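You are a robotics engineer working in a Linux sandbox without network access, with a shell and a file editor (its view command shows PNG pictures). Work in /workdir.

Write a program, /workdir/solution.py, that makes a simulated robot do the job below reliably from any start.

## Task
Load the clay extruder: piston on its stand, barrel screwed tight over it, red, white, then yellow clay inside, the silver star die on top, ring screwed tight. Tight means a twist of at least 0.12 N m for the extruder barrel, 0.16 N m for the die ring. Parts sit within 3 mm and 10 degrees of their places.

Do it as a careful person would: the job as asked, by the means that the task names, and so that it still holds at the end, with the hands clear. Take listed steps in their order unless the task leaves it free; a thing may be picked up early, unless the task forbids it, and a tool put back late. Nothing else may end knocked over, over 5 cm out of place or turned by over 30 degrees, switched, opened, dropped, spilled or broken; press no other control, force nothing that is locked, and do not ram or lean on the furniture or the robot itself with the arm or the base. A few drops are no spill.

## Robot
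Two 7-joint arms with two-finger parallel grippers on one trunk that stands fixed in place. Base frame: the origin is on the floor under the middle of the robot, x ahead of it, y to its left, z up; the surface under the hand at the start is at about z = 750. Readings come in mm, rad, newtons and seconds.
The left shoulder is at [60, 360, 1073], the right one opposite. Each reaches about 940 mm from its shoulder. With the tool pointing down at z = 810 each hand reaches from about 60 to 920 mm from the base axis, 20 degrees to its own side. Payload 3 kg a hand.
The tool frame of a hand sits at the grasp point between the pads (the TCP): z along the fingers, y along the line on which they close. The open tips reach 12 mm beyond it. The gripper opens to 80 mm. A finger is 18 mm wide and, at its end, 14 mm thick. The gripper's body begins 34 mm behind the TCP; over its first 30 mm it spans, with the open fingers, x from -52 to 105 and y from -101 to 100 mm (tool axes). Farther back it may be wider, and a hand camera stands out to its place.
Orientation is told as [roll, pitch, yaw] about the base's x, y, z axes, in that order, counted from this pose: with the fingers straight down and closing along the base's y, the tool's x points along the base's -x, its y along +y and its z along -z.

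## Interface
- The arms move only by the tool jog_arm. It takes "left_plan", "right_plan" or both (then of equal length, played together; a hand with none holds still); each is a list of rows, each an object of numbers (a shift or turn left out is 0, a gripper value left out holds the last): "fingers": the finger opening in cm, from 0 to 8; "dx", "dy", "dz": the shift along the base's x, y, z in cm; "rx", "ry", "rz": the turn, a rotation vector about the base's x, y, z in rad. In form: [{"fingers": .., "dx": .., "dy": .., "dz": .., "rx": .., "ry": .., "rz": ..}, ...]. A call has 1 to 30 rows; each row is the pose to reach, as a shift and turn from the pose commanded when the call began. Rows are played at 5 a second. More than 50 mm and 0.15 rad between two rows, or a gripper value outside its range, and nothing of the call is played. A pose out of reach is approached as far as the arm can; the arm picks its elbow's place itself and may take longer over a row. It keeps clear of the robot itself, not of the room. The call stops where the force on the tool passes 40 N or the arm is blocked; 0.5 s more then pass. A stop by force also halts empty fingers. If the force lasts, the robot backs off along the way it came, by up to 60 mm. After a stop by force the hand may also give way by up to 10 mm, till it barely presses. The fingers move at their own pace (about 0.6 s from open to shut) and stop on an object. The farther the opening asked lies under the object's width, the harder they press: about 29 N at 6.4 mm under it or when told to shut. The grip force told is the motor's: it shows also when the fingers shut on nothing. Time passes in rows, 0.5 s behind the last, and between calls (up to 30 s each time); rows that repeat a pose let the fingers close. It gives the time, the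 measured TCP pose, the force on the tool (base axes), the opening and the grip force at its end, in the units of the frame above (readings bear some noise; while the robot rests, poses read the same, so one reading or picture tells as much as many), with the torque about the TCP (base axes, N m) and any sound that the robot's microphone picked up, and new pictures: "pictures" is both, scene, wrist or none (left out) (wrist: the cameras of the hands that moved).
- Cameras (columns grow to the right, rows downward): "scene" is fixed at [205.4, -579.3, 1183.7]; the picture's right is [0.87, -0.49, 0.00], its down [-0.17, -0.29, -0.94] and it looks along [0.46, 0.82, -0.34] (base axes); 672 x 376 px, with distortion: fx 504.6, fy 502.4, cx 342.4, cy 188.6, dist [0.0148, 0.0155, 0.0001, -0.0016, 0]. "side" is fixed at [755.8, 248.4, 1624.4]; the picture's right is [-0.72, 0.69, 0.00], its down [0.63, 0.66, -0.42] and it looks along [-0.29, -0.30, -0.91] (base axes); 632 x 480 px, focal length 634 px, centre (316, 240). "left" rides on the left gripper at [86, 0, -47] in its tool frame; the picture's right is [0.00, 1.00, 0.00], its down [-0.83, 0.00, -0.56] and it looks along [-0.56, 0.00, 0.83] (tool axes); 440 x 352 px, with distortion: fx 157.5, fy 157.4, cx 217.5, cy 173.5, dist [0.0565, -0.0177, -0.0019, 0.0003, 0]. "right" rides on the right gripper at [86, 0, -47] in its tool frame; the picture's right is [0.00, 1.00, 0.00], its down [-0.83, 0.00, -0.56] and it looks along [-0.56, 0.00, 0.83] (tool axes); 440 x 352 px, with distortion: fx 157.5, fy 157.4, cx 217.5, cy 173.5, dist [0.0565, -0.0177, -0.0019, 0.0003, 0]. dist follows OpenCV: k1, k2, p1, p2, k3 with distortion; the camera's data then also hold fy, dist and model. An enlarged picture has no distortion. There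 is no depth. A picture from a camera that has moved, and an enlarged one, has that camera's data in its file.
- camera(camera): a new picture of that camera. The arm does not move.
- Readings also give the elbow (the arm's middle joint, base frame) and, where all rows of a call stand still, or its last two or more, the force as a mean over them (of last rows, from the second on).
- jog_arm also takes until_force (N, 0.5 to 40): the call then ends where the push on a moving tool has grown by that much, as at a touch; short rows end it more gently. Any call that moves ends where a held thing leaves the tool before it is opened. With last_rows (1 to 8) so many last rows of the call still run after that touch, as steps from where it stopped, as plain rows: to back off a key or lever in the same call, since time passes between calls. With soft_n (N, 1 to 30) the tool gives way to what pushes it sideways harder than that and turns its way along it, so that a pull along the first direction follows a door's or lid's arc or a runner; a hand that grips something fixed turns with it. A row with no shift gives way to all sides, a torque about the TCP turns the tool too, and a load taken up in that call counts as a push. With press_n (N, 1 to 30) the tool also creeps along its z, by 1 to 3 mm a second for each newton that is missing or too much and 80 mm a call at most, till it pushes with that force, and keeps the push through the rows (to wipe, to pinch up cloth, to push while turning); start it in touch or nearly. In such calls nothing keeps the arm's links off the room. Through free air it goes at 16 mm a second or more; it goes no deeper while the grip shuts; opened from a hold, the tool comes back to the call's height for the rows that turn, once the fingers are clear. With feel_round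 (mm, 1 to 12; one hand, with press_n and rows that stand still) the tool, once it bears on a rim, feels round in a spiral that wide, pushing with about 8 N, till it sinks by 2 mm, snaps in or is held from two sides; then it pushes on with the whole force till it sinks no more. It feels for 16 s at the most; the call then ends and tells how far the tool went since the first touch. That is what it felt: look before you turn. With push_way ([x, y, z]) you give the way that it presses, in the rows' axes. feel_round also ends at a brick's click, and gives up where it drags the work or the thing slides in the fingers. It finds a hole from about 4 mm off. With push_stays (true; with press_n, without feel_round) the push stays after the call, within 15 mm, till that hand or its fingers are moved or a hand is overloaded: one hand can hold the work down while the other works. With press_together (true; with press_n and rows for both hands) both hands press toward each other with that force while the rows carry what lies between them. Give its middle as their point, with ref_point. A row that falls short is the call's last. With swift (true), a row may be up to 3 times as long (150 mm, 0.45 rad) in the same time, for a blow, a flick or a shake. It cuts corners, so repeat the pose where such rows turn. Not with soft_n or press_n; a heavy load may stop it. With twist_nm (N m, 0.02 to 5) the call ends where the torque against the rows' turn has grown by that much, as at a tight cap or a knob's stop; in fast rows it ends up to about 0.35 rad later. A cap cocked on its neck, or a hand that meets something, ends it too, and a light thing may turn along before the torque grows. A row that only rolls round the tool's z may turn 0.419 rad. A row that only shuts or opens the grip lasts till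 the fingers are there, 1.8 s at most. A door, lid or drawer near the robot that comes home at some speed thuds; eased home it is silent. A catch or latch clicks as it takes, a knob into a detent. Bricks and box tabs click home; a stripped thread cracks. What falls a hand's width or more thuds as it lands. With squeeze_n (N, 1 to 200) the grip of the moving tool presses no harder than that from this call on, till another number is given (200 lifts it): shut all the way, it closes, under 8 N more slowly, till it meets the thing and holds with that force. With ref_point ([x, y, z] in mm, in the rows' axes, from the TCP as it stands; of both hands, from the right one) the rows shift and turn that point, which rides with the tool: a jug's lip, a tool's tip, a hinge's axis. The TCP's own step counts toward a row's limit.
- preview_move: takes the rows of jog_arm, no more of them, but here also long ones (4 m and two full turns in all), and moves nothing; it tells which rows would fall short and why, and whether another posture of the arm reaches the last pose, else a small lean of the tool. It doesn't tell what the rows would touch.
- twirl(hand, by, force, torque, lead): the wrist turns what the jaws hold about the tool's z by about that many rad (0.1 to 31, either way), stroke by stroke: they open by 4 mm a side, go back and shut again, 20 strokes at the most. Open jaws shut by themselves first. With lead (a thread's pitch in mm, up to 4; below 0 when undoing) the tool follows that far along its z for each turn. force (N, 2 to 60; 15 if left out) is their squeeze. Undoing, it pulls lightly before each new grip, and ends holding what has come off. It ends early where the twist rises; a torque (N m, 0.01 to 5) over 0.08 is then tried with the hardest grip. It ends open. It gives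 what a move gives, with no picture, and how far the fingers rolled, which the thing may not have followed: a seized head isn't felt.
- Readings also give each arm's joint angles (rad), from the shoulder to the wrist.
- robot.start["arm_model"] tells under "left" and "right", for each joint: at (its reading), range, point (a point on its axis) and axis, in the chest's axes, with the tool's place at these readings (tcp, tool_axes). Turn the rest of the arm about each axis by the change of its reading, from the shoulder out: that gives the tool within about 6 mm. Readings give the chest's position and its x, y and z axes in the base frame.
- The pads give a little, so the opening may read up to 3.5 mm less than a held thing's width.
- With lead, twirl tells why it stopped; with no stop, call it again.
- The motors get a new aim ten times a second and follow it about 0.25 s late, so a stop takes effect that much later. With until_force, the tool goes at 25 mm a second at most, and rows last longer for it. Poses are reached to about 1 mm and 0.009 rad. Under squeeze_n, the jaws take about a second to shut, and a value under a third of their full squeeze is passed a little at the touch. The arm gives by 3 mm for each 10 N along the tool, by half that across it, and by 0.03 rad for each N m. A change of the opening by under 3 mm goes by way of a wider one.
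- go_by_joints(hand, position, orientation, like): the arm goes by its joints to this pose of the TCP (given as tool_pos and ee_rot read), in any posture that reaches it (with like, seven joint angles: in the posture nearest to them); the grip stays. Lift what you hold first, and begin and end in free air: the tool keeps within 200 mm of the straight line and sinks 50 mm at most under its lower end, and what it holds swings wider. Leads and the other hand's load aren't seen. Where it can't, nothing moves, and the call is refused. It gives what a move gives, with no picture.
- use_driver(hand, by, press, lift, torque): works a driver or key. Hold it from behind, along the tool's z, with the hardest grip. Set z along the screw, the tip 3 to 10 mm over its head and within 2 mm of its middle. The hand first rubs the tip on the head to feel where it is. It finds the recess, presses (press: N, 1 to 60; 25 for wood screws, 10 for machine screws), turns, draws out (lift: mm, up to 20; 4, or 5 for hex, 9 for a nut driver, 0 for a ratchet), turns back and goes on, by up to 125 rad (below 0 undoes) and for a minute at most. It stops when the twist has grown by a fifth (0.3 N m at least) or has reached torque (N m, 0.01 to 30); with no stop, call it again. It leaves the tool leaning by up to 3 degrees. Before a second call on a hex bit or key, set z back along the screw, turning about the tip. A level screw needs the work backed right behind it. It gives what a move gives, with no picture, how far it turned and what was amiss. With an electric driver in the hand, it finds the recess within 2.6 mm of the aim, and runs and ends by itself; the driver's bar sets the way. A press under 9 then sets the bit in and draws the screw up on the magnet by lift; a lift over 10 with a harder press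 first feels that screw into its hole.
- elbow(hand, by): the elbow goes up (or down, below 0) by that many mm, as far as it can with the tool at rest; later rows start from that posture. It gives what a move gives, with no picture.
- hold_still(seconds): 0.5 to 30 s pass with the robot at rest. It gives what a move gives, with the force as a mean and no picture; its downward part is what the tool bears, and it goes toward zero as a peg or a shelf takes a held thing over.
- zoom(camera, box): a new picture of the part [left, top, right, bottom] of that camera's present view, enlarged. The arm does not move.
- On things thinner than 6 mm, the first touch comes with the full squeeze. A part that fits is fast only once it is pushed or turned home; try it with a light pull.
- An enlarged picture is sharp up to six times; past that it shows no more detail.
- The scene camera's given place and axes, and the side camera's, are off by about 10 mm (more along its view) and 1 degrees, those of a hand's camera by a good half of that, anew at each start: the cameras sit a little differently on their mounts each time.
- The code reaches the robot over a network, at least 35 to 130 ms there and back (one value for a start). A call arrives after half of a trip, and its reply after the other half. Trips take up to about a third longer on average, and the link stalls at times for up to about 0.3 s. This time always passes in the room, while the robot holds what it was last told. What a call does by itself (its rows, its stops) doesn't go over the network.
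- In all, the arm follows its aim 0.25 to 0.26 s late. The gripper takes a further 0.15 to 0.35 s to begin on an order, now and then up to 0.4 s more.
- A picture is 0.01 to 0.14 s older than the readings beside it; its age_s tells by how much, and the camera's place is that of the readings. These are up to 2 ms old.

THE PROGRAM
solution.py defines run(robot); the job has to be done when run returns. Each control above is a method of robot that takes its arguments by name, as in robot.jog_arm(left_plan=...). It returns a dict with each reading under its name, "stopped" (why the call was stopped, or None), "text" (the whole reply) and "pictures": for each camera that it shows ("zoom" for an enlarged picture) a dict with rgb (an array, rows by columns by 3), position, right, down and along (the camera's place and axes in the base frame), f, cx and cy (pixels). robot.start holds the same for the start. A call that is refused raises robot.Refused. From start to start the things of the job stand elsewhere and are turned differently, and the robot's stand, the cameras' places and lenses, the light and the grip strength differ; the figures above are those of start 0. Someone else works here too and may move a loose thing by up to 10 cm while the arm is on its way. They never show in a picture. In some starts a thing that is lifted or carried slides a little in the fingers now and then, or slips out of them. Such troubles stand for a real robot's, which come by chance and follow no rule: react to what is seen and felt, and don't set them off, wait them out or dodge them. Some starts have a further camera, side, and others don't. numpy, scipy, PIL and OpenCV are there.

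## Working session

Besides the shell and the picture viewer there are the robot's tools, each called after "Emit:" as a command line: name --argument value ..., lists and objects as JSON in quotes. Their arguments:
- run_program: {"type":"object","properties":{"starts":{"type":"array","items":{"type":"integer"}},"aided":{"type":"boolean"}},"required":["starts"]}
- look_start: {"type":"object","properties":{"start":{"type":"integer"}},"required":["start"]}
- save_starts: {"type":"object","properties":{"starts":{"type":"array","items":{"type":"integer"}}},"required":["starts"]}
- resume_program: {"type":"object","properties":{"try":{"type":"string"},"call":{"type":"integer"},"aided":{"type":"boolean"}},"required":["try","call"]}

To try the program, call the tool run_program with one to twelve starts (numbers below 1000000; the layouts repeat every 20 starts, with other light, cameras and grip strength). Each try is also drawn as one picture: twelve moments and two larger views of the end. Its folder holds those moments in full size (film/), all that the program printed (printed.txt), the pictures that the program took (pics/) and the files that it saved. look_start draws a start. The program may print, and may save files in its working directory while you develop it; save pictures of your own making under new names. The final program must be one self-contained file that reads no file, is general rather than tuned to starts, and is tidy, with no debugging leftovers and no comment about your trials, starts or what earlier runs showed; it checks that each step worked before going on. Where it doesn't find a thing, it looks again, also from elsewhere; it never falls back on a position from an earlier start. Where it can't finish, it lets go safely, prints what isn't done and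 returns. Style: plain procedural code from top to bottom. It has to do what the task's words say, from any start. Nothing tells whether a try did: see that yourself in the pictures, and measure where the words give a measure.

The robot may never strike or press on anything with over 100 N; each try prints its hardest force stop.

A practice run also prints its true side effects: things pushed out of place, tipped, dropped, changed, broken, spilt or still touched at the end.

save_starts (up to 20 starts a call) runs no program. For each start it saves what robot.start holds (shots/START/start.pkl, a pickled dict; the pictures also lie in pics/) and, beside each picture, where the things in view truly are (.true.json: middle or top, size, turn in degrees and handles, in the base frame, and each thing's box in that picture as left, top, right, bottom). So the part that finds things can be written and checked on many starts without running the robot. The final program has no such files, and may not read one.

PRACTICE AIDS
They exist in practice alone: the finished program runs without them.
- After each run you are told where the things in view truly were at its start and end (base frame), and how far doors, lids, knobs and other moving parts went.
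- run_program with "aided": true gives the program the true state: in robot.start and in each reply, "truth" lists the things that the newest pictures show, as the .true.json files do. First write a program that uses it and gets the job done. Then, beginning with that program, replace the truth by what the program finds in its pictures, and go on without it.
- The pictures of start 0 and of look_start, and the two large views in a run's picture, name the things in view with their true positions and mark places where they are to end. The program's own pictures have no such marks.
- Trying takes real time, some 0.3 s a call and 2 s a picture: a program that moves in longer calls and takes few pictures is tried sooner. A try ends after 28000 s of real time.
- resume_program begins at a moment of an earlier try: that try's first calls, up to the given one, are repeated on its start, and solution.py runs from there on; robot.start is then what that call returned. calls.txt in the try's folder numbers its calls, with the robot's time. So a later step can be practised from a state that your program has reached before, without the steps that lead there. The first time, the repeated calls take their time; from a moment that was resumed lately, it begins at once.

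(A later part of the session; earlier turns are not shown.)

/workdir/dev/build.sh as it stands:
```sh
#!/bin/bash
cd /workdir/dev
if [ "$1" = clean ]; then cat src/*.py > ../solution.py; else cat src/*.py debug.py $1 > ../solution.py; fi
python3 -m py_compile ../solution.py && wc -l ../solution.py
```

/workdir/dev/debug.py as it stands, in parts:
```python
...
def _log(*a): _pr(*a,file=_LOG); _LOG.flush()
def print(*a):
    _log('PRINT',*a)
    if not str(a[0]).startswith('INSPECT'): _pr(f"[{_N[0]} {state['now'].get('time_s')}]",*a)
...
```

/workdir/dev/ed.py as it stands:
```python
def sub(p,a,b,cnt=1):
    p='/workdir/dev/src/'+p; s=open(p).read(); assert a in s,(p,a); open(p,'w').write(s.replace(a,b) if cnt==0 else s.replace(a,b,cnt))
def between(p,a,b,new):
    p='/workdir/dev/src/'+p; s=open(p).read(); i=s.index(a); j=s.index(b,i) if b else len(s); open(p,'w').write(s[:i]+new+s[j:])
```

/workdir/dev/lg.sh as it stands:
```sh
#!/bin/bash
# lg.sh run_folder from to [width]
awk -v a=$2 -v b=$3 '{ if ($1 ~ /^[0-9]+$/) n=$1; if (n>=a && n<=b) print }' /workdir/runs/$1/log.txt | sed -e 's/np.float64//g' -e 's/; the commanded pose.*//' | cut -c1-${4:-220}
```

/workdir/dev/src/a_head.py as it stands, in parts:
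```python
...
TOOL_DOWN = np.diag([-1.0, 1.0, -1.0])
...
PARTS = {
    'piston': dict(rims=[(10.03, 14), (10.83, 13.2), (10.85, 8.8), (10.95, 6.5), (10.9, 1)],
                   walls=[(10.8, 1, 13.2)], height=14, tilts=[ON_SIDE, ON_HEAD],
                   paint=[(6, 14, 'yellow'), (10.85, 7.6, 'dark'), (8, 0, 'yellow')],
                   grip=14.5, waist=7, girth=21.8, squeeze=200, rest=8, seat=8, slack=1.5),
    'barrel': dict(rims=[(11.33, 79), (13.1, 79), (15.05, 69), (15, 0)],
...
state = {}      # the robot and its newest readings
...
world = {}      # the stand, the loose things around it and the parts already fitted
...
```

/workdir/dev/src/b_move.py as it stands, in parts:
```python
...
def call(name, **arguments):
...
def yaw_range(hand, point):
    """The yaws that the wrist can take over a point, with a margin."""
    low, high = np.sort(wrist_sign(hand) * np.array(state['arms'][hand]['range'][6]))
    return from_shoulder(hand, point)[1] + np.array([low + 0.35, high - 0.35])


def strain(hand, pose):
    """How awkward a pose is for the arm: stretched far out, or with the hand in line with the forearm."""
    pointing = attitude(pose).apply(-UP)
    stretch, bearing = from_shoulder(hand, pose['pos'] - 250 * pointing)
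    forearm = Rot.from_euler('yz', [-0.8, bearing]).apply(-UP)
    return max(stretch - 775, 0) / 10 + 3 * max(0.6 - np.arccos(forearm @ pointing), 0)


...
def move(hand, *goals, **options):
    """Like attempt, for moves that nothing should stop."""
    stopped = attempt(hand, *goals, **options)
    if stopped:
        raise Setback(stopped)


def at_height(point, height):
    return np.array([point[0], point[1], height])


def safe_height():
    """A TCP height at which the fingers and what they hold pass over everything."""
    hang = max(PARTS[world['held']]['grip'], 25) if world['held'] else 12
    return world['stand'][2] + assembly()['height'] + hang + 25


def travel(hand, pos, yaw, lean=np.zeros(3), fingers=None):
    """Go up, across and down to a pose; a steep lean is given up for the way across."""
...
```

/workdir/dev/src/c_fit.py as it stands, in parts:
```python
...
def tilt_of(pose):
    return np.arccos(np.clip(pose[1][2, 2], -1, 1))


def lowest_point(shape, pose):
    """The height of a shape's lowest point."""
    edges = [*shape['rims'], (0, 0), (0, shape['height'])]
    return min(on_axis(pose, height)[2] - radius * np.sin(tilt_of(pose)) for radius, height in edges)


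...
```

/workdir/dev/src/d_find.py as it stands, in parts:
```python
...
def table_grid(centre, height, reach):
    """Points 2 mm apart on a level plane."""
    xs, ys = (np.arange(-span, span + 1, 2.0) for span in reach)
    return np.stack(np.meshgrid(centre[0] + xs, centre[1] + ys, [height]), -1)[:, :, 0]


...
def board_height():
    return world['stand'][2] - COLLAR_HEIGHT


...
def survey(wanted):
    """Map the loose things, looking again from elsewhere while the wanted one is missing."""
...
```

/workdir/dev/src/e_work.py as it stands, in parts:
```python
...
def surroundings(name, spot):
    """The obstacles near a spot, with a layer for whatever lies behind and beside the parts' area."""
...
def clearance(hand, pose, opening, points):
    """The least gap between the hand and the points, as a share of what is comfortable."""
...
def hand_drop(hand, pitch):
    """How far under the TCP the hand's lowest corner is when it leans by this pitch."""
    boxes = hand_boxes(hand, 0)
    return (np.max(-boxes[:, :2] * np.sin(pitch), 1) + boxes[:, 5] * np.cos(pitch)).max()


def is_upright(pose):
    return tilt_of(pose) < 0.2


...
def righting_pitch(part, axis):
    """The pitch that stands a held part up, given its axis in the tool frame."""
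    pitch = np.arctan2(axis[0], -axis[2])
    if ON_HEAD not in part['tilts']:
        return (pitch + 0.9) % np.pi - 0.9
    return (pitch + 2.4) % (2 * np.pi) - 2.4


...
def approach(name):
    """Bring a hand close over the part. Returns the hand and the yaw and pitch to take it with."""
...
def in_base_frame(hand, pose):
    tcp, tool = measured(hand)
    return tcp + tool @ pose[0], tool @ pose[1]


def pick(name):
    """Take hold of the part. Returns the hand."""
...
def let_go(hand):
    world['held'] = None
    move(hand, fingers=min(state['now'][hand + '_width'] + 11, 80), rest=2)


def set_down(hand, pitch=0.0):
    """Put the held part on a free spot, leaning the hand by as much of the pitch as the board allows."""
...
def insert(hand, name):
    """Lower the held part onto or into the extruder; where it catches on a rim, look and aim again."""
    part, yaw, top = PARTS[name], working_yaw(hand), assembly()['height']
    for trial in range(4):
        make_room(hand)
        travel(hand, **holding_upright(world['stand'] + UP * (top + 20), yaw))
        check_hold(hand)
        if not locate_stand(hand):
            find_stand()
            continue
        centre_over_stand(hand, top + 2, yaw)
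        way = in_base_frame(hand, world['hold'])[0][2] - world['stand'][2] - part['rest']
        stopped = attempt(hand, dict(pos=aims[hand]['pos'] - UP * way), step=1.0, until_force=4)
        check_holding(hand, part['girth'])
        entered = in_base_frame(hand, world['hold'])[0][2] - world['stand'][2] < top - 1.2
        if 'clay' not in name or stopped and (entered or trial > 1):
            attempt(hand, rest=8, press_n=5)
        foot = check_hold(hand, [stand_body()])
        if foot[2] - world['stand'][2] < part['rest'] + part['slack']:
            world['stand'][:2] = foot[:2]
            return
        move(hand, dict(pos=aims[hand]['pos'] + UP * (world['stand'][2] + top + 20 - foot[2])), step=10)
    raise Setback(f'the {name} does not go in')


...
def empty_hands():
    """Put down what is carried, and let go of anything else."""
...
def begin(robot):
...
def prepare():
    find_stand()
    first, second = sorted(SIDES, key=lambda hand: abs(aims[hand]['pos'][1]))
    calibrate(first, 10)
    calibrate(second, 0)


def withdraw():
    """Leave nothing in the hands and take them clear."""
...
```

```bash
cd /workdir; cat > dev/stats.py <<'E'
import sys,glob,re,collections,numpy as np
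runs=[d for p in sys.argv[1:] for d in sorted(glob.glob(f'/workdir/runs/{p}_*'))]
Q=collections.defaultdict(list); seat=collections.defaultdict(list); F=collections.defaultdict(list); stops=collections.Counter(); ins=[]
for r in runs:
    part='prep'; tag=r.split('/')[-1]; n=0; cnt=collections.Counter()
    for l in open(r+'/log.txt'):
        if l.startswith('======'): part=l[7:].split(' call')[0]
        m=re.match(r'(\d+) [\d.]+ (\S+) [LR] ',l)
        if m:
            n=int(m[1]); f=np.array(eval(re.search(r' F (\[.*?\])',l)[1]))
            F[m[2].split('<')[0]+(' press' if 'press_n' in l else '')].append((round(float(np.linalg.norm(f)),1),tag,n))
            if 'stopped' in l: stops[(part,m[2].split('<')[0],re.sub(r'.*hand\): ','',l.strip())[:40])]+=1
            if 'heard' in l or 'out of reach' in l: print(tag,l[:40],l[l.index(' j ['):][40:].strip()[:200])
            if m[2].startswith('insert') and 'until_force' in l: cnt[part]+=1
        m=re.match(r'\s+fit \[.*?\] (\S+) at .* q ([\d.]+)',l)
        if m: Q[(m[1].split('<')[0] if not m[1].startswith('recognise') else m[1].split('<')[1],part)].append((float(m[2]),tag,n))
        m=re.match(r'\s+examine .* q ([\d.]+)',l)
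        if m: Q[('examine',part)].append((float(m[1]),tag,n))
        m=re.match(r'\s+SEAT (.*) (\S+)$',l)
        if m: seat[m[1]].append(None if m[2]=='None' else round(float(m[2]),1))
    ins+=[(tag,p,c) for p,c in cnt.items() if c>1]
for k in sorted(Q):
    if k[0] in('check_neighbours','still_as_planned'): continue
    v=sorted(Q[k]); print(k,'med',v[len(v)//2][0],'low',[(a,b[4:].replace('start','s')+'/'+b[:3],c) for a,b,c in v[:2]])
for k,v in seat.items(): print(k,v)
for k,v in F.items(): print(k,sorted(v)[-2:])
for k,v in sorted(stops.items()): print(k,v)
print(ins)
E
python3 dev/stats.py 021 022 | cut -c1-200
```

```text
('calibrate', 'prep') med 0.9 low [(0.69, 's8/021', 24), (0.76, 's13/021', 13)]
('check_hold', 'barrel') med 0.84 low [(0.71, 's9/021', 62), (0.72, 's9/021', 62)]
('check_hold', 'piston') med 0.75 low [(0.34, 's16/022', 46), (0.71, 's11/021', 49)]
('check_hold', 'red clay') med 0.56 low [(0.33, 's12/022', 102), (0.38, 's13/021', 99)]
('check_hold', 'ring') med 0.74 low [(0.2, 's11/021', 180), (0.66, 's12/022', 189)]
('check_hold', 'star die') med 0.59 low [(0.34, 's16/022', 180), (0.49, 's17/022', 166)]
('check_hold', 'white clay') med 0.52 low [(0.28, 's2/021', 153), (0.33, 's8/022', 124)]
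('check_hold', 'yellow clay') med 0.56 low [(0.46, 's13/021', 141), (0.48, 's13/021', 141)]
('confirm_seated', 'barrel') med 0.78 low [(0.67, 's11/021', 93), (0.7, 's8/021', 93)]
('confirm_seated', 'piston') med 0.78 low [(0.67, 's10/021', 52), (0.72, 's2/021', 80)]
('confirm_seated', 'red clay') med 0.8 low [(0.67, 's17/022', 114), (0.69, 's13/021', 110)]
('confirm_seated', 'ring') med 0.76 low [(0.66, 's10/021', 212), (0.71, 's14/021', 228)]
('confirm_seated', 'star die') med 0.64 low [(0.58, 's13/021', 167), (0.58, 's15/022', 175)]
('confirm_seated', 'white clay') med 0.73 low [(0.63, 's2/021', 158), (0.68, 's8/022', 129)]
('confirm_seated', 'yellow clay') med 0.8 low [(0.62, 's2/021', 177), (0.67, 's11/021', 151)]
('confirm_stand', 'piston') med 0.9 low [(0.9, 's2/021', 42)]
('confirm_stand', 'prep') med 0.9 low [(0.83, 's9/021', 3), (0.84, 's17/022', 3)]
('confirm_stand', 'red clay') med 0.94 low [(0.88, 's20/022', 101), (0.94, 's16/022', 102)]
('confirm_stand', 'ring') med 0.81 low [(0.81, 's8/022', 180)]
('confirm_stand', 'star die') med 0.82 low [(0.16, 's8/021', 217), (0.17, 's8/021', 263)]
('confirm_stand', 'yellow clay') med 0.83 low [(0.19, 's12/021', 399), (0.21, 's12/021', 355)]
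('examine', 'barrel') med 0.82 low [(0.7, 's8/021', 57), (0.72, 's8/022', 56)]
('examine', 'piston') med 0.9 low [(0.0, 's2/021', 36), (0.03, 's2/021', 40)]
('examine', 'red clay') med 0.83 low [(0.0, 's16/022', 95), (0.0, 's16/022', 100)]
('examine', 'ring') med 0.85 low [(0.0, 's8/022', 174), (0.03, 's8/022', 178)]
('examine', 'star die') med 0.77 low [(0.04, 's8/021', 162), (0.05, 's8/021', 205)]
('examine', 'white clay') med 0.81 low [(0.62, 's2/021', 144), (0.69, 's14/021', 134)]
('examine', 'yellow clay') med 0.82 low [(0.0, 's12/021', 134), (0.0, 's12/021', 139)]
('height_over_seat', 'barrel') med 0.86 low [(0.78, 's13/021', 90), (0.79, 's8/021', 93)]
('height_over_seat', 'piston') med 0.84 low [(0.53, 's2/021', 40), (0.74, 's17/022', 52)]
('height_over_seat', 'red clay') med 1.0 low [(0.86, 's20/022', 99), (0.9, 's16/022', 100)]
('height_over_seat', 'ring') med 0.8 low [(0.2, 's8/022', 178), (0.61, 's10/021', 212)]
('height_over_seat', 'star die') med 0.7 low [(0.36, 's8/021', 515), (0.37, 's8/021', 205)]
('height_over_seat', 'white clay') med 0.98 low [(0.78, 's19/022', 132), (0.89, 's17/022', 135)]
('height_over_seat', 'yellow clay') med 0.97 low [(0.72, 's12/021', 139), (0.72, 's16/022', 170)]
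('locate_stand', 'barrel') med 0.83 low [(0.77, 's8/022', 61), (0.79, 's8/021', 62)]
('locate_stand', 'piston') med 0.83 low [(0.77, 's8/021', 41), (0.79, 's8/022', 42)]
('locate_stand', 'red clay') med 0.83 low [(0.72, 's17/022', 102), (0.76, 's12/022', 102)]
('locate_stand', 'ring') med 0.72 low [(0.68, 's8/022', 198), (0.69, 's14/021', 198)]
('locate_stand', 'star die') med 0.76 low [(0.68, 's17/022', 166), (0.71, 's20/022', 176)]
('locate_stand', 'white clay') med 0.79 low [(0.74, 's12/022', 120), (0.74, 's15/022', 124)]
('locate_stand', 'yellow clay') med 0.84 low [(0.76, 's19/022', 141), (0.77, 's13/021', 137)]
('pick', 'barrel') med 0.85 low [(0.77, 's9/021', 60), (0.78, 's15/022', 62)]
('pick', 'piston') med 0.8 low [(0.76, 's17/022', 40), (0.77, 's12/022', 40)]
('pick', 'red clay') med 0.63 low [(0.53, 's2/021', 128), (0.54, 's15/022', 102)]
('pick', 'ring') med 0.79 low [(0.73, 's14/021', 196), (0.78, 's13/021', 174)]
('pick', 'star die') med 0.6 low [(0.56, 's8/021', 156), (0.56, 's8/022', 157)]
('pick', 'white clay') med 0.69 low [(0.61, 's12/022', 118), (0.63, 's2/021', 147)]
('pick', 'yellow clay') med 0.67 low [(0.6, 's18/022', 138), (0.62, 's8/021', 137)]
piston [0.7, 0.3, 0.0, 0.2, -0.2, None, 0.6, -0.0, 0.5, -0.1, 0.1, 0.3, -0.1, -0.0, -0.2, 0.4, 0.4]
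barrel [0.5, 1.0, 0.0, 0.0, 0.2, 0.6, -0.0, -0.1, 0.1, 0.0, 0.1, 0.5, 0.2, -0.5, 0.1, -0.2]
red clay [0.0, 0.0, 0.0, 0.0, 0.0, 0.0, 0.0, 0.0, 0.0, 0.0, None, 0.0, 0.0, 0.0, 0.0, None, 0.0, 0.0]
white clay [0.0, 0.0, 0.0, 0.0, 0.0, 0.0, 0.0, 0.0, 0.0, 0.0, 0.0, 0.0, 0.0, 0.0, 0.0, 0.0]
yellow clay [0.0, 0.0, None, None, None, None, None, None, None, None, None, 0.0, 0.0, 0.0, 0.0, 0.0, 0.0, 0.0, 0.0, 0.0, 0.0, 0.0, 0.0, 0.0]
star die [0.2, 0.3, 1.1, 0.2, 0.9, None, None, None, None, None, None, None, None, None, 0.8, 1.0, 0.5, 0.5, 0.9, 0.8, 0.1, 0.2, 0.8]
ring [-0.0, 0.2, 0.4, 0.4, 0.3, 0.2, 0.2, 0.2, 0.4, 0.2, 0.1, 0.5, 0.2, None, 0.1]
travel [(2.2, '021_start8', 158), (2.3, '022_start16', 60)]
calibrate [(1.8, '021_start14', 9), (1.9, '022_start18', 24)]
approach [(1.7, '022_start12', 56), (2.0, '022_start20', 36)]
pick [(1.6, '021_start10', 159), (1.6, '021_start9', 38)]
centre_over_stand [(1.7, '022_start12', 64), (1.9, '022_start12', 185)]
insert [(3.7, '021_start11', 67), (3.7, '022_start15', 192)]
insert press [(6.1, '022_start8', 67), (6.8, '021_start10', 47)]
let_go [(1.3, '022_start12', 191), (1.4, '022_start15', 111)]
screw [(2.9, '021_start11', 193), (2.9, '021_start11', 201)]
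turn_until press [(12.8, '021_start9', 190), (13.5, '022_start16', 216)]
('barrel', 'insert', 'the force on the tool changed by as much') 9
('barrel', 'turn_until', 'the torque grew by the amount asked; the') 32
('piston', 'insert', 'the force on the tool changed by as much') 3
('ring', 'insert', 'the force on the tool changed by as much') 3
('ring', 'turn_until', 'the torque grew by the amount asked; the') 28
('star die', 'insert', 'the force on the tool changed by as much') 1
('star die', 'travel', 'the held thing left the tool; the comman') 1
[('021_start2', 'piston', 2)]
```

```bash
cd /workdir; f(){ dev/lg.sh $1 $2 $3 400 | sed -e 's/ M \[[^]]*\]//' -e 's/ j \[[^]]*\]//' | cut -c1-190; echo; }; f 021_start11 177 186; f 022_start16 43 52; f 021_start2 62 78; f 021_start2 147 156; f 022_start12 99 106
```

```text
177 286.2 pick L 7  {'until_force': 6} pos [624.3, 119.2, 773.9] rot [-0.004, 0.002, -2.299] F [1.2, 0.0, -0.6] w 45.2 0.1 
178 287.7 pick L 2 0.0 {'squeeze_n': 200} pos [624.3, 119.2, 773.7] rot [-0.004, 0.002, -2.299] F [0.02, -0.14, 0.31] w 34.4 20.3 
     fit [179] pick at [624.1  118.82 759.22] d [-1.4   0.06  0.  ] tilt [0. 0.] q 0.79
180 291.1 travel<insert L 13   pos [700.6, -31.3, 974.0] rot [-0.004, 0.002, -2.299] F [-0.5, -0.4, 0.6] w 34.0 20.0 
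     fit [181] check_hold<insert at [700.37 -31.63 959.52] d [-0.03  0.04 -0.  ] tilt [0. 0.] q 0.2
     fit [181] check_hold<insert at [700.44 -31.57 953.21] d [ 0.04  0.1  -6.31] tilt [0. 0.] q 0.8
     fit [182] locate_stand<insert at [700.31 -30.96 844.22] d [0.08 0.03 0.  ] tilt [-0. -0.] q 0.76
183 292.9 centre_over_stand<insert L 3   pos [700.1, -31.0, 962.0] rot [-0.004, 0.002, -2.299] F [-0.2, 0.9, -0.6] w 34.0 19.7 
184 298.0 insert L 22  {'until_force': 4} pos [700.1, -31.0, 940.5] rot [-0.004, 0.002, -2.299] F [1.9, -0.4, -1.5] w 34.0 20.3 
185 300.3 insert L 8  {'press_n': 5} pos [700.3, -31.2, 940.5] rot [-0.004, 0.002, -2.299] F [-1.07, 1.19, 4.74] w 34.0 19.9 
     fit [186] check_hold<insert at [700.26 -31.32 919.59] d [ 0.13  0.15 -0.12] tilt [0. 0.] q 0.73
     fit [186] check_hold<insert at [700.23 -31.37 919.53] d [ 0.09  0.1  -0.18] tilt [0. 0.] q 0.73

44 68.7 centre_over_stand<insert L 5   pos [700.6, 21.1, 875.4] rot [0.0, 0.0, -2.234] F [-0.3, -0.2, -1.2] w 20.1 44.4 
45 71.5 insert L 11  {'until_force': 4} pos [701.1, 21.2, 867.3] rot [0.0, 0.0, -2.234] F [0.0, -0.6, 1.0] w 20.1 43.6 stopped in row 11 (left hand): the force on the tool changed by as much
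46 73.7 insert L 8  {'press_n': 5} pos [701.2, 21.1, 867.3] rot [0.0, 0.0, -2.234] F [-1.81, 0.72, 4.42] w 20.1 44.4 
     fit [47] check_hold<insert at [700.    19.67 853.14] d [-0.07 -0.17  0.23] tilt [0.07 0.09] q 0.34
     fit [47] check_hold<insert at [700.09  19.89 851.07] d [ 0.01  0.04 -1.85] tilt [0.07 0.09] q 0.74
48 75.7 let_go L 2 3.1100000000000003  pos [701.2, 21.1, 867.3] rot [0.0, 0.0, -2.234] F [-0.25, 0.04, 0.19] w 30.8 0.0 
49 77.1 travel<look_at_top<confirm_seated L 4 6.0  pos [699.5, 20.2, 907.2] rot [0.0, 0.0, -2.234] F [-0.28, 0.08, -0.12] w 60.0 0.1 
51 78.6 travel<look_at_top<confirm_seated L 4 6.0  pos [647.6, -47.5, 906.3] rot [0.0, -0.002, -2.241] F [-0.6, -0.48, -0.25] w 60.0 0.0 
     fit [50, 52] height_over_seat<height_over_seat<confirm_seated at [700.58  20.51 851.51] d [0.49 0.62 0.3 ] tilt [-0.17 -0.6 ] q 0.9
     SEAT piston 0.2968178649964557
     fit [50, 52] confirm_seated at [700.34  20.19 843.21] d [0.25 0.31 0.  ] tilt [-0. -0.] q 0.83
====== barrel call 52 wall 130

62 98.0 centre_over_stand<insert L 5   pos [697.8, 19.5, 876.5] rot [0.0, 0.0, -2.239] F [0.1, -0.1, -1.0] w 20.7 32.0 
63 99.0 centre_over_stand<insert L 2   pos [699.1, 19.9, 878.3] rot [0.0, 0.0, -2.239] F [0.2, -0.3, -0.2] w 20.7 32.4 
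64 100.0 centre_over_stand<insert L 2   pos [699.6, 18.9, 876.8] rot [0.0, 0.0, -2.239] F [0.5, 0.0, -0.7] w 20.7 32.1 
65 101.9 insert L 12  {'until_force': 4} pos [700.2, 19.0, 873.2] rot [0.0, 0.0, -2.239] F [-0.7, 0.3, -0.2] w 20.7 32.0 stopped in row 7 (left hand): the force on the tool changed by as muc
66 104.1 insert L 8  {'press_n': 5} pos [700.0, 19.1, 869.4] rot [-0.004, -0.002, -2.241] F [-3.9, 0.74, 3.63] w 20.7 31.9 
     fit [67] check_hold<insert at [700.74  19.81 855.58] d [-0.    0.04 -0.  ] tilt [ 0.18 -0.14] q 0.76
     fit [67] check_hold<insert at [700.74  19.81 855.58] d [-0.    0.04 -0.  ] tilt [ 0.18 -0.14] q 0.76
68 106.1 insert L 6   pos [700.1, 19.4, 895.0] rot [0.0, 0.0, -2.241] F [-0.7, -0.8, -0.2] w 20.7 32.2 
     fit [69] check_hold<insert at [700.89  20.09 881.18] d [-0.01  0.04 -0.  ] tilt [-0.07 -0.09] q 0.72
     fit [69] check_hold<insert at [700.89  20.09 881.18] d [-0.01  0.04 -0.  ] tilt [-0.07 -0.09] q 0.72
     fit [70] locate_stand<insert at [700.33  19.94 844.68] d [ 0.13  0.05 -0.  ] tilt [0. 0.] q 0.84
71 108.1 centre_over_stand<insert L 5   pos [699.4, 18.3, 876.5] rot [0.0, 0.0, -2.239] F [0.0, -0.1, -0.5] w 20.7 32.4 
72 109.1 centre_over_stand<insert L 2   pos [700.3, 19.5, 877.5] rot [0.0, 0.0, -2.239] F [0.2, -1.1, -1.0] w 20.7 32.2 
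73 110.1 centre_over_stand<insert L 2   pos [699.8, 19.5, 876.4] rot [0.0, 0.0, -2.241] F [-0.2, 0.5, 0.1] w 20.7 31.6 
74 112.9 insert L 11  {'until_force': 4} pos [699.8, 19.1, 866.9] rot [0.0, 0.0, -2.239] F [-0.2, 0.0, -0.2] w 20.7 32.7 
75 115.1 insert L 8  {'press_n': 5} pos [699.9, 18.9, 866.4] rot [0.0, 0.0, -2.239] F [-1.61, 0.79, 4.2] w 20.7 32.3 
     fit [76] check_hold<insert at [700.67  19.62 852.59] d [-0.03  0.07  0.  ] tilt [-0.07 -0.09] q 0.74
     fit [76] check_hold<insert at [700.67  19.62 852.59] d [-0.03  0.07  0.01] tilt [-0.07 -0.09] q 0.75
77 117.1 let_go L 2 3.17  pos [699.9, 18.9, 866.4] rot [0.0, 0.0, -2.239] F [0.11, 0.05, 0.07] w 31.9 0.1 
78 118.5 travel<look_at_top<confirm_seated L 4 6.0  pos [700.2, 20.9, 908.8] rot [0.0, 0.0, -2.239] F [0.34, 0.11, 0.05] w 59.8 0.1 

147 242.9 pick R 2 0.0 {'squeeze_n': 15} pos [609.8, 21.8, 778.8] rot [0.0, 0.005, 2.48] F [-0.06, 0.1, 0.24] w 19.9 12.7 
     fit [148] pick at [609.7   21.8  759.68] d [-0.57 -0.87  0.  ] tilt [ 0. -0.] q 0.63
149 245.8 travel<insert R 11   pos [699.6, 19.8, 963.2] rot [0.003, 0.005, 2.286] F [0.3, -0.7, -0.4] w 19.9 12.5 
     fit [150] check_hold<insert at [699.49  19.73 944.03] d [ 0.03 -0.05 -0.06] tilt [0.13 0.11] q 0.48
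     fit [150] check_hold<insert at [699.47  19.75 943.95] d [ 0.01 -0.03 -0.13] tilt [0.13 0.11] q 0.49
     fit [151] locate_stand<insert at [699.32  19.26 844.68] d [-0.3   0.23  0.  ] tilt [-0. -0.] q 0.78
152 247.8 centre_over_stand<insert R 5   pos [699.7, 18.9, 945.7] rot [0.003, 0.005, 2.286] F [-0.4, 0.4, -0.4] w 19.9 12.7 
153 250.4 insert R 10  {'until_force': 4} pos [699.7, 19.3, 936.1] rot [0.003, 0.005, 2.286] F [0.0, 0.4, -0.4] w 19.9 12.9 
     fit [154] check_hold<insert at [699.53  19.25 916.95] d [-0.02 -0.03 -0.03] tilt [0.13 0.11] q 0.28
     fit [154] check_hold<insert at [699.54  19.27 918.73] d [-0.02 -0.01  1.75] tilt [0.13 0.11] q 0.42
155 252.0 let_go R 2 3.09  pos [699.7, 19.3, 936.3] rot [0.003, 0.005, 2.286] F [-0.18, 0.01, -0.02] w 30.9 0.0 
156 253.4 travel<look_at_top<confirm_seated R 4 6.0  pos [699.1, 19.7, 966.8] rot [0.0, -0.004, 2.287] F [0.25, -0.11, -0.26] w 59.8 0.1 

99 180.3 pick R 7  {'until_force': 6} pos [607.8, -35.1, 778.3] rot [0.002, -0.002, -2.474] F [-0.3, 0.1, 0.2] w 30.8 0.0 
100 182.2 pick R 2 0.0 {'squeeze_n': 15} pos [607.8, -35.1, 778.4] rot [0.002, -0.002, -2.474] F [0.14, 0.16, 0.07] w 19.5 13.0 
     fit [101] pick at [608.46 -34.44 759.23] d [ 0.25 -0.04  0.  ] tilt [0. 0.] q 0.57
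102 187.1 travel<insert R 21   pos [699.8, -30.0, 963.3] rot [0.002, -0.004, 2.23] F [-0.1, -0.1, -0.2] w 19.5 12.3 
     fit [103] check_hold<insert at [700.43 -30.58 944.19] d [-0.    0.05  0.06] tilt [ 0.07 -0.09] q 0.33
     fit [103] check_hold<insert at [700.42 -30.65 941.44] d [-0.01 -0.01 -2.68] tilt [ 0.07 -0.09] q 0.59
     fit [104] locate_stand<insert at [700.44 -30.19 844.23] d [ 0.04  0.49 -0.  ] tilt [-0.  0.] q 0.76
105 188.6 centre_over_stand<insert R 3   pos [700.2, -29.8, 947.9] rot [0.002, -0.003, 2.222] F [0.1, -0.3, -0.7] w 19.5 11.7 
106 191.2 insert R 10  {'until_force': 4} pos [700.0, -29.6, 938.9] rot [0.002, -0.003, 2.222] F [-0.3, -0.1, 0.6] w 19.5 12.2 
     fit [107] check_hold<insert at [700.62 -30.22 917.12] d [-0.01  0.04  0.07] tilt [ 0.03 -0.05] q 0.44
     fit [107] check_hold<insert at [700.61 -30.3  908.33] d [-0.02 -0.03 -8.71] tilt [ 0.03 -0.05] q 0.44
```

```bash
cd /workdir/dev && python3 - <<'E'
from ed import *
sub('e_work.py','''        entered = in_base_frame(hand, world['hold'])[0][2] - world['stand'][2] < top - 1.2
        if 'clay' not in name or stopped and (entered or trial > 1):
''','''        if 'clay' in name and not stopped:
            return
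        entered = in_base_frame(hand, world['hold'])[0][2] - world['stand'][2] < top - 1.2
        if 'clay' not in name or entered or trial > 1:
''')
E
cat > x.py <<'E'


def _truth(name):
    t=call('camera',camera='side' if 'side' in state['lenses'] else 'scene').get('truth') or []
    key={'piston':'piston','barrel':'barrel','star die':'star','ring':'ring'}.get(name,'slug')
    _log('TRUTH',[(x['name'],np.round(x['centre']).tolist()) for x in t if key in x['name']])

def _tip(hand,name,rng):
    pitch=rng.uniform(1.15,1.3) if name!='barrel' else rng.uniform(0.6,1.2)
    foot,axes=world['hold']
    tool=Rot.from_euler('y',pitch).as_matrix()@TOOL_DOWN
    hang,drop=-lowest_point(PARTS[name],(tool@foot,tool@axes)),hand_drop(hand,pitch)
    low,high=world['area']
    spots=table_grid((low+high)/2,board_height()+max(hang+2,drop+5)+rng.uniform(0,25),(high-low)/2-10)
    choices=[]
    for spot in spots[::12,::12].reshape(-1,3):
        points=surroundings(name,spot)
        space=np.linalg.norm((points-spot)[:,:2],axis=1).min(initial=100)
        for yaw in np.arange(*yaw_range(hand,spot),0.3) if space>35 else ():
            pose=dict(pos=spot,yaw=yaw,lean=np.array([0,pitch,0]))
            room=clearance(hand,pose,state['now'][hand+'_width']+11,points)
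            if room>0.3: choices.append((room+space/100-strain(hand,pose)+rng.uniform(0,0.3),pose))
    pose=max(choices,key=lambda c:c[0])[1]
    travel(hand,pose['pos'],pose['yaw'],pose['lean'])
    let_go(hand)
    move(hand,dict(pos=at_height(pose['pos'],safe_height()+20)))

def _run0(robot):
    rng=np.random.default_rng(int(abs(robot.start['left_tool_pos'][0])*10))
    begin(robot); prepare(); survey('piston')
    names=['piston','barrel','star die','ring',str(rng.choice(['red clay','white clay','yellow clay']))]
    rng.shuffle(names)
    for name in names[:4]:
        _SNAP[name]=dict(n=_N[0],state={k:v for k,v in state.items() if k not in('robot','now')})
        _log('======',name,'call',_N[0],'wall',round(_time.time()-_T0))
        try:
            empty_hands(); survey(name)
            _tip(pick(name),name,rng)
        except Setback as e: print('tip failed',name,e); continue
        story=[]
        for trial in range(7):
            try:
                empty_hands(); survey(name); _truth(name)
                story.append(round(float(np.degrees(tilt_of(world['loose'][name])))))
                if is_upright(world['loose'][name]):
                    approach(name)
                    if is_upright(world['loose'][name]): story.append('OK'); break
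                hand=pick(name)
                set_down(hand,righting_pitch(PARTS[name],world['hold'][1][:,2]))
            except Setback as e: story.append(str(e)[:60])
        print(name,story)
    withdraw()
E
./build.sh x.py
```

```text
1251 ../solution.py
```

Emit:
run_program --starts '[21,23,26,29,33,39]' --aided true

```text
start 21: the program ran to its end; ended at 1051 s after 487 calls; force stops 0; side effects: none; picture: runs/023_start21/film.png
truly, at the start (base frame, mm): piston middle [605.0, -49.0, 766.0], turned -86.0 degrees; clay slug middle [658.0, -124.0, 767.0], turned -112.0 degrees; clay slug middle [592.0, -124.0, 767.0], turned -20.0 degrees; clay slug middle [606.0, 15.0, 767.0], turned -6.0 degrees; star die middle [678.0, -174.0, 770.0], turned -72.0 degrees; extruder barrel middle [666.0, 84.0, 798.0], turned 104.0 degrees; die ring middle [744.0, 96.0, 766.0], turned -4.0 degrees; notebook middle [615.0, 335.0, 756.0], turned 7.0 degrees; unbaked clay toadstool middle [850.0, 350.0, 782.0], turned -70.0 degrees; baking tile middle [850.0, 350.0, 753.0], turned -87.0 degrees; microfibre cloth middle [865.0, 168.0, 761.0], its own corners [[789.0, 251.0, 753.0], [785.0, 241.0, 759.0], [773.0, 236.0, 762.0], [795.0, 252.0, 770.0]], 27% lying open; square die middle [635.0, -198.0, 770.0], turned -90.0 degrees; extruder stand middle [705.0, -30.0, 809.0], turned -90.0 degrees; clay work board middle [670.0, -30.0, 754.0], turned -90.0 degrees
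truly, at the end (base frame, mm): piston middle [600.0, -59.0, 766.0], turned 159.0 degrees; clay slug middle [731.0, -143.0, 767.0], turned -108.0 degrees; clay slug middle [592.0, -124.0, 767.0], turned -20.0 degrees; clay slug middle [606.0, 15.0, 767.0], turned -6.0 degrees; star die middle [678.0, -174.0, 770.0], turned -72.0 degrees; extruder barrel middle [608.0, 91.0, 774.0], turned 73.0 degrees; die ring middle [652.0, -133.0, 766.0], turned 39.0 degrees; notebook middle [615.0, 335.0, 756.0], turned 7.0 degrees; square die middle [635.0, -198.0, 770.0], turned -90.0 degrees; scale power key middle [781.0, -374.0, 772.0], slid to -0.0 (shut 0.0, open 2.0); scale tare key middle [778.0, -468.0, 772.0], slid to -0.0 (shut 0.0, open 2.0); unbaked clay toadstool middle [850.0, 350.0, 782.0], turned -70.0 degrees; digital scale middle [848.0, -423.0, 762.0], turned -92.0 degrees; baking tile middle [850.0, 350.0, 753.0], turned -87.0 degrees
truly, parts that move: scale power key slides from 0 (shut) to 2 (open) mm: -0 at the start, -0 to -0 on the way, -0 at the end; top pedestal drawer slides from 0 (shut) to 455 (open) mm: 0 at the start, 0 to 0 on the way, 0 at the end; scale tare key slides from 0 (shut) to 2 (open) mm: -0 at the start, -0 to -0 on the way, -0 at the end
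[170 358.3] barrel [91, 91, 'the barrel is not where it was seen', 91, 'the barrel is not where it was seen', 91, 'the barrel is not where it was seen', 91, 'the barrel is not where it was seen', 91, 'the barrel is not where it was seen', 91, 'the barrel is not where it was seen']
[311 675.8] piston [0, 'the piston is not where it was seen', 0, 'the piston is not where it was seen', 0, 0, 0, 'OK']
[369 800.9] red clay [94, 0, 'OK']
[486 1045.0] ring [0, 0, 90, 0, 'OK']

start 23: the program ran to its end; ended at 590 s after 320 calls; force stops 0; side effects: none; picture: runs/023_start23/film.png
truly, at the start (base frame, mm): piston middle [606.0, 47.0, 766.0], turned 68.0 degrees; clay slug middle [694.0, -71.0, 767.0], turned -12.0 degrees; clay slug middle [617.0, -11.0, 767.0], turned -164.0 degrees; clay slug middle [622.0, -70.0, 767.0], turned 131.0 degrees; star die middle [727.0, -128.0, 770.0], turned -158.0 degrees; extruder barrel middle [734.0, 170.0, 798.0], turned 36.0 degrees; die ring middle [668.0, 118.0, 766.0], turned 73.0 degrees; square die middle [635.0, -148.0, 770.0], turned -90.0 degrees; notebook middle [615.0, 385.0, 756.0], turned 7.0 degrees; extruder stand middle [705.0, 20.0, 809.0], turned -90.0 degrees; clay work board middle [670.0, 20.0, 754.0], turned -90.0 degrees; scale power key middle [781.0, -324.0, 772.0], slid to -0.0 (shut 0.0, open 2.0); scale tare key middle [778.0, -418.0, 772.0], slid to -0.0 (shut 0.0, open 2.0); unbaked clay toadstool middle [850.0, 400.0, 782.0], turned -70.0 degrees
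truly, at the end (base frame, mm): piston middle [606.0, 47.0, 766.0], turned 68.0 degrees; clay slug middle [673.0, 127.0, 769.0], turned 44.0 degrees; clay slug middle [617.0, -11.0, 767.0], turned -164.0 degrees; clay slug middle [622.0, -70.0, 767.0], turned 131.0 degrees; star die middle [707.0, -110.0, 770.0], turned -7.0 degrees; extruder barrel middle [733.0, 172.0, 798.0], turned 35.0 degrees; die ring middle [623.0, 151.0, 777.0], turned -58.0 degrees; notebook middle [615.0, 385.0, 756.0], turned 7.0 degrees; scale power key middle [781.0, -324.0, 772.0], slid to -0.0 (shut 0.0, open 2.0); square die middle [635.0, -148.0, 770.0], turned -90.0 degrees; unbaked clay toadstool middle [850.0, 400.0, 782.0], turned -70.0 degrees; digital scale middle [848.0, -373.0, 762.0], turned -92.0 degrees; baking tile middle [850.0, 400.0, 753.0], turned -87.0 degrees
truly, parts that move: scale power key slides from 0 (shut) to 2 (open) mm: -0 at the start, -0 to -0 on the way, -0 at the end; scale tare key slides from 0 (shut) to 2 (open) mm: -0 at the start, -0 to -0 on the way, -0 at the end; top pedestal drawer slides from 0 (shut) to 455 (open) mm: 0 at the start, 0 to 0 on the way, 0 at the end; dial turns from 0 (shut) to 355 (open) degrees: 0 at the start, 0 to 0 on the way, 0 at the end
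[48 77.8] tip failed barrel stopped in row 7 (left hand): the held thing left the tool; the commanded pose is now the measured one
[84 149.6] star die [0, 'OK']
[219 412.3] ring [0, 0, 'the ring is not where it was seen', 0, 'the ring is not where it was seen', 0, 'the ring is not where it was seen', 0, 'the ring is not where it was seen', 0, 'the ring is not where it was seen', 0, 'the ring is not where it was seen']
[319 585.1] red clay [91, 'there is no room for the hand at the red clay', 0, 'the red clay is not where it was seen', 0, 'there is no room for the hand at the red clay', 0, 'there is no room for the hand at the red clay', 91, 'there is no room for the hand at the red clay', 91, 'there is no room for the hand at the red clay', 0, 'the red clay is not where it was seen']

start 26: the program ran to its end; ended at 527 s after 283 calls; force stops 0; side effects: none; picture: runs/023_start26/film.png
truly, at the start (base frame, mm): piston middle [683.0, -246.0, 766.0], turned -39.0 degrees; clay slug middle [606.0, -141.0, 767.0], turned -127.0 degrees; clay slug middle [682.0, -195.0, 767.0], turned 69.0 degrees; clay slug middle [600.0, 42.0, 767.0], turned 8.0 degrees; star die middle [618.0, -28.0, 770.0], turned 69.0 degrees; extruder barrel middle [675.0, 31.0, 798.0], turned 40.0 degrees; die ring middle [635.0, 93.0, 766.0], turned 143.0 degrees; square die middle [635.0, -248.0, 770.0], turned -90.0 degrees; notebook middle [615.0, 285.0, 756.0], turned 7.0 degrees; clay work board middle [670.0, -80.0, 754.0], turned -90.0 degrees; extruder stand middle [705.0, -80.0, 809.0], turned -90.0 degrees; scale power key middle [781.0, -424.0, 772.0], slid to -0.0 (shut 0.0, open 2.0)
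truly, at the end (base frame, mm): piston middle [729.0, -229.0, 766.0], turned -40.0 degrees; clay slug middle [606.0, -141.0, 767.0], turned -127.0 degrees; clay slug middle [682.0, -195.0, 767.0], turned 69.0 degrees; clay slug middle [616.0, 24.0, 769.0], turned -111.0 degrees; star die middle [618.0, -28.0, 770.0], turned 69.0 degrees; extruder barrel middle [673.0, 30.0, 798.0], turned 40.0 degrees; die ring middle [622.0, -184.0, 777.0], turned 70.0 degrees; notebook middle [615.0, 285.0, 756.0], turned 7.0 degrees; square die middle [635.0, -248.0, 770.0], turned -90.0 degrees; scale power key middle [781.0, -424.0, 772.0], slid to -0.0 (shut 0.0, open 2.0); scale tare key middle [778.0, -518.0, 772.0], slid to -0.0 (shut 0.0, open 2.0); unbaked clay toadstool middle [850.0, 300.0, 782.0], turned -70.0 degrees; digital scale middle [848.0, -473.0, 762.0], turned -92.0 degrees; baking tile middle [850.0, 300.0, 753.0], turned -87.0 degrees; extruder stand middle [705.0, -80.0, 809.0], turned -90.0 degrees
truly, parts that move: scale power key slides from 0 (shut) to 2 (open) mm: -0 at the start, -0 to -0 on the way, -0 at the end; top pedestal drawer slides from 0 (shut) to 455 (open) mm: 0 at the start, 0 to 0 on the way, 0 at the end; scale tare key slides from 0 (shut) to 2 (open) mm: -0 at the start, -0 to -0 on the way, -0 at the end; middle pedestal drawer slides from 0 (shut) to 455 (open) mm: 0 at the start, 0 to 0 on the way, 0 at the end
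[50 81.3] tip failed piston the piston is not where it was seen
[169 299.2] yellow clay [0, 'the yellow clay is not where it was seen', 0, 'the yellow clay is not where it was seen', 0, 'the yellow clay is not where it was seen', 0, 'the yellow clay is not where it was seen', 0, 'the yellow clay is not where it was seen', 0, 'the yellow clay is not where it was seen', 0, 'the yellow clay is not where it was seen']
[273 500.7] ring [180, 'the ring is not where it was seen', 180, 0, 'there is no room for the hand at the ring', 0, 'there is no room for the hand at the ring', 180, 'stopped in row 8 (left hand): the force on the tool changed ', 0, 'there is no room for the hand at the ring', 180, 'the ring is not where it was seen']
[282 522.4] tip failed barrel the ring has been moved

start 29: the program ran to its end; ended at 752 s after 374 calls; force stops 0; side effects: none; picture: runs/023_start29/film.png
truly, at the start (base frame, mm): piston middle [685.0, -162.0, 766.0], turned -71.0 degrees; clay slug middle [729.0, 141.0, 767.0], turned -3.0 degrees; clay slug middle [683.0, -110.0, 767.0], turned -87.0 degrees; clay slug middle [598.0, -10.0, 767.0], turned 124.0 degrees; star die middle [630.0, -95.0, 770.0], turned 35.0 degrees; extruder barrel middle [602.0, 53.0, 798.0], turned 20.0 degrees; die ring middle [618.0, 200.0, 766.0], turned -115.0 degrees; square die middle [635.0, -148.0, 770.0], turned -90.0 degrees; scale power key middle [781.0, -324.0, 772.0], slid to -0.0 (shut 0.0, open 2.0); extruder stand middle [705.0, 20.0, 809.0], turned -90.0 degrees; clay work board middle [670.0, 20.0, 754.0], turned -90.0 degrees; scale tare key middle [778.0, -418.0, 772.0], slid to -0.0 (shut 0.0, open 2.0); notebook middle [615.0, 385.0, 756.0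], turned 7.0 degrees; digital scale middle [848.0, -373.0, 762.0], turned -92.0 degrees
truly, at the end (base frame, mm): piston middle [631.0, 114.0, 769.0], turned -123.0 degrees; clay slug middle [597.0, 92.0, 769.0], turned -170.0 degrees; clay slug middle [683.0, -110.0, 767.0], turned -87.0 degrees; clay slug middle [598.0, -10.0, 767.0], turned 124.0 degrees; star die middle [633.0, -78.0, 770.0], turned 95.0 degrees; extruder barrel middle [615.0, 42.0, 774.0], turned -93.0 degrees; die ring middle [618.0, 200.0, 766.0], turned -115.0 degrees; notebook middle [615.0, 385.0, 756.0], turned 7.0 degrees; scale tare key middle [778.0, -418.0, 772.0], slid to -0.0 (shut 0.0, open 2.0); scale power key middle [781.0, -324.0, 772.0], slid to -0.0 (shut 0.0, open 2.0); square die middle [635.0, -148.0, 770.0], turned -90.0 degrees; unbaked clay toadstool middle [850.0, 400.0, 782.0], turned -70.0 degrees; digital scale middle [848.0, -373.0, 762.0], turned -92.0 degrees; baking tile middle [850.0, 400.0, 753.0], turned -87.0 degrees; catalyst bottle cap middle [900.0, -545.0, 854.0], turned -105.0 degrees
truly, parts that move: scale power key slides from 0 (shut) to 2 (open) mm: -0 at the start, -0 to -0 on the way, -0 at the end; scale tare key slides from 0 (shut) to 2 (open) mm: -0 at the start, -0 to -0 on the way, -0 at the end; top pedestal drawer slides from 0 (shut) to 455 (open) mm: 0 at the start, 0 to 0 on the way, 0 at the end
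[130 219.3] piston [0, 'there is no room for the hand at the piston', 89, 'there is no room for the hand at the piston', 0, 'there is no room for the hand at the piston', 89, 'there is no room for the hand at the piston', 0, 'there is no room for the hand at the piston', 0, 'there is no room for the hand at the piston', 89, 'there is no room for the hand at the piston']
[216 401.5] barrel [89, 'there is no room for the hand at the barrel', 90, 'there is no room for the hand at the barrel', 90, 'there is no room for the hand at the barrel', 90, 'there is no room for the hand at the barrel', 90, 'there is no room for the hand at the barrel', 90, 'there is no room for the hand at the barrel', 90, 'the barrel is not where it was seen']
[338 670.0] red clay [0, 'the red clay is not where it was seen', 92, 'the red clay is not where it was seen', 87, 'the red clay is not where it was seen', 92, 'the red clay is not where it was seen', 92, 'the red clay is not where it was seen', 0, 'the red clay is not where it was seen', 92, 'the red clay is not where it was seen']
[373 746.6] star die [0, 'OK']

start 33: the program ran to its end; ended at 829 s after 414 calls; force stops 0; side effects: none; picture: runs/023_start33/film.png
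truly, at the start (base frame, mm): piston middle [716.0, 44.0, 766.0], turned -139.0 degrees; clay slug middle [746.0, -196.0, 767.0], turned 115.0 degrees; clay slug middle [670.0, -198.0, 767.0], turned 134.0 degrees; clay slug middle [614.0, 67.0, 767.0], turned 20.0 degrees; star die middle [620.0, -184.0, 770.0], turned 60.0 degrees; extruder barrel middle [597.0, -117.0, 798.0], turned -57.0 degrees; die ring middle [611.0, -17.0, 766.0], turned 104.0 degrees; square die middle [635.0, -248.0, 770.0], turned -90.0 degrees; extruder stand middle [705.0, -80.0, 809.0], turned -90.0 degrees; scale power key middle [781.0, -424.0, 772.0], slid to -0.0 (shut 0.0, open 2.0); clay work board middle [670.0, -80.0, 754.0], turned -90.0 degrees; notebook middle [615.0, 285.0, 756.0], turned 7.0 degrees; scale tare key middle [778.0, -517.0, 772.0], slid to -0.0 (shut 0.0, open 2.0); digital scale middle [849.0, -473.0, 762.0], turned -92.0 degrees; unbaked clay toadstool middle [850.0, 300.0, 782.0], turned -70.0 degrees; microfibre cloth middle [865.0, 118.0, 761.0], its own corners [[789.0, 201.0, 753.0], [785.0, 191.0, 759.0], [773.0, 186.0, 762.0], [795.0, 202.0, 770.0]], 27% lying open
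truly, at the end (base frame, mm): piston middle [716.0, 44.0, 766.0], turned -139.0 degrees; clay slug middle [734.0, -225.0, 767.0], turned 78.0 degrees; clay slug middle [670.0, -198.0, 767.0], turned 134.0 degrees; clay slug middle [614.0, 67.0, 767.0], turned 20.0 degrees; star die middle [678.0, 23.0, 770.0], turned 161.0 degrees; extruder barrel middle [592.0, -140.0, 774.0], turned 62.0 degrees; die ring middle [575.0, -9.0, 764.0], turned -161.0 degrees; notebook middle [615.0, 285.0, 756.0], turned 7.0 degrees; square die middle [635.0, -248.0, 770.0], turned -90.0 degrees; scale power key middle [781.0, -424.0, 772.0], slid to -0.0 (shut 0.0, open 2.0); scale tare key middle [778.0, -517.0, 772.0], slid to -0.0 (shut 0.0, open 2.0); unbaked clay toadstool middle [850.0, 300.0, 782.0], turned -70.0 degrees; digital scale middle [849.0, -473.0, 762.0], turned -92.0 degrees; baking tile middle [850.0, 300.0, 753.0], turned -87.0 degrees; extruder stand middle [705.0, -80.0, 809.0], turned -90.0 degrees
truly, parts that move: scale power key slides from 0 (shut) to 2 (open) mm: -0 at the start, -0 to -0 on the way, -0 at the end; scale tare key slides from 0 (shut) to 2 (open) mm: -0 at the start, -0 to -0 on the way, -0 at the end; top pedestal drawer slides from 0 (shut) to 455 (open) mm: 0 at the start, 0 to 0 on the way, 0 at the end
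[146 249.1] ring [0, 'the ring is not where it was seen', 0, 'there is no room for the hand at the ring', 0, 'the ring is not where it was seen', 0, 'the ring is not where it was seen', 0, 'the ring is not where it was seen', 0, 'the ring is not where it was seen', 0, 'the ring is not where it was seen']
[212 379.4] red clay [0, 0, 'OK']
[377 743.8] barrel [88, 'stopped in row 8 (right hand): the force on the tool changed', 78, 'the barrel is not where it was seen', 78, 'stopped in row 9 (right hand): the force on the tool changed', 78, 'stopped in row 4 (right hand): the force on the tool changed', 78, 'the barrel is not where it was seen', 78, 'the barrel is not where it was seen', 78, 'the barrel is not where it was seen']
[413 822.4] star die [0, 'OK']

start 39: the program ran to its end; ended at 685 s after 334 calls; force stops 0; side effects: none; picture: runs/023_start39/film.png
truly, at the start (base frame, mm): piston middle [721.0, 249.0, 766.0], turned -121.0 degrees; clay slug middle [736.0, -114.0, 767.0], turned -25.0 degrees; clay slug middle [609.0, 1.0, 767.0], turned 21.0 degrees; clay slug middle [683.0, 157.0, 767.0], turned -67.0 degrees; star die middle [622.0, 103.0, 770.0], turned 170.0 degrees; extruder barrel middle [738.0, 178.0, 798.0], turned -113.0 degrees; die ring middle [618.0, 203.0, 766.0], turned -146.0 degrees; square die middle [635.0, -98.0, 770.0], turned -90.0 degrees; notebook middle [615.0, 435.0, 756.0], turned 7.0 degrees; scale power key middle [781.0, -274.0, 772.0], slid to -0.0 (shut 0.0, open 2.0); extruder stand middle [705.0, 70.0, 809.0], turned -90.0 degrees; clay work board middle [670.0, 70.0, 754.0], turned -90.0 degrees; scale tare key middle [778.0, -367.0, 772.0], slid to -0.0 (shut 0.0, open 2.0); digital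 scale middle [849.0, -323.0, 762.0], turned -92.0 degrees; microfibre cloth middle [865.0, 268.0, 761.0], its own corners [[789.0, 351.0, 753.0], [785.0, 341.0, 759.0], [773.0, 336.0, 762.0], [795.0, 352.0, 770.0]], 27% lying open; unbaked clay toadstool middle [850.0, 450.0, 782.0], turned -70.0 degrees
truly, at the end (base frame, mm): piston middle [690.0, 185.0, 766.0], turned -119.0 degrees; clay slug middle [736.0, -114.0, 767.0], turned -25.0 degrees; clay slug middle [609.0, 1.0, 767.0], turned 21.0 degrees; clay slug middle [683.0, 157.0, 767.0], turned -67.0 degrees; star die middle [642.0, 79.0, 770.0], turned 78.0 degrees; extruder barrel middle [725.0, -52.0, 774.0], turned 105.0 degrees; die ring middle [624.0, 232.0, 766.0], turned 103.0 degrees; notebook middle [615.0, 435.0, 756.0], turned 7.0 degrees; scale tare key middle [778.0, -367.0, 772.0], slid to -0.0 (shut 0.0, open 2.0); scale power key middle [781.0, -274.0, 772.0], slid to -0.0 (shut 0.0, open 2.0); square die middle [635.0, -98.0, 770.0], turned -90.0 degrees; unbaked clay toadstool middle [850.0, 450.0, 782.0], turned -70.0 degrees; catalyst bottle cap middle [900.0, -495.0, 854.0], turned -105.0 degrees; digital scale middle [849.0, -323.0, 762.0], turned -92.0 degrees; baking tile middle [850.0, 450.0, 753.0], turned -87.0 degrees; silicone can cap middle [910.0, -586.0, 920.0], turned -82.0 degrees
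truly, parts that move: scale power key slides from 0 (shut) to 2 (open) mm: -0 at the start, -0 to -0 on the way, -0 at the end; scale tare key slides from 0 (shut) to 2 (open) mm: -0 at the start, -0 to -0 on the way, -0 at the end; top pedestal drawer slides from 0 (shut) to 455 (open) mm: 0 at the start, 0 to 0 on the way, 0 at the end
[45 75.0] tip failed piston the piston is not where it was seen
[173 342.7] barrel [90, 'the barrel is not where it was seen', 90, 87, 'the barrel is not where it was seen', 87, 'the barrel is not where it was seen', 87, 'the barrel is not where it was seen', 87, 'the barrel is not where it was seen', 88, 'the barrel is not where it was seen']
[248 479.9] star die [0, 'there is no room for the hand at the star die', 0, 'there is no room for the hand at the star die', 0, 'there is no room for the hand at the star die', 0, 'there is no room for the hand at the star die', 0, 'there is no room for the hand at the star die', 0, 'there is no room for the hand at the star die', 0, 'there is no room for the hand at the star die']
[333 678.7] ring [180, 89, 'there is no room for the hand at the ring', 89, 0, 'OK']
```

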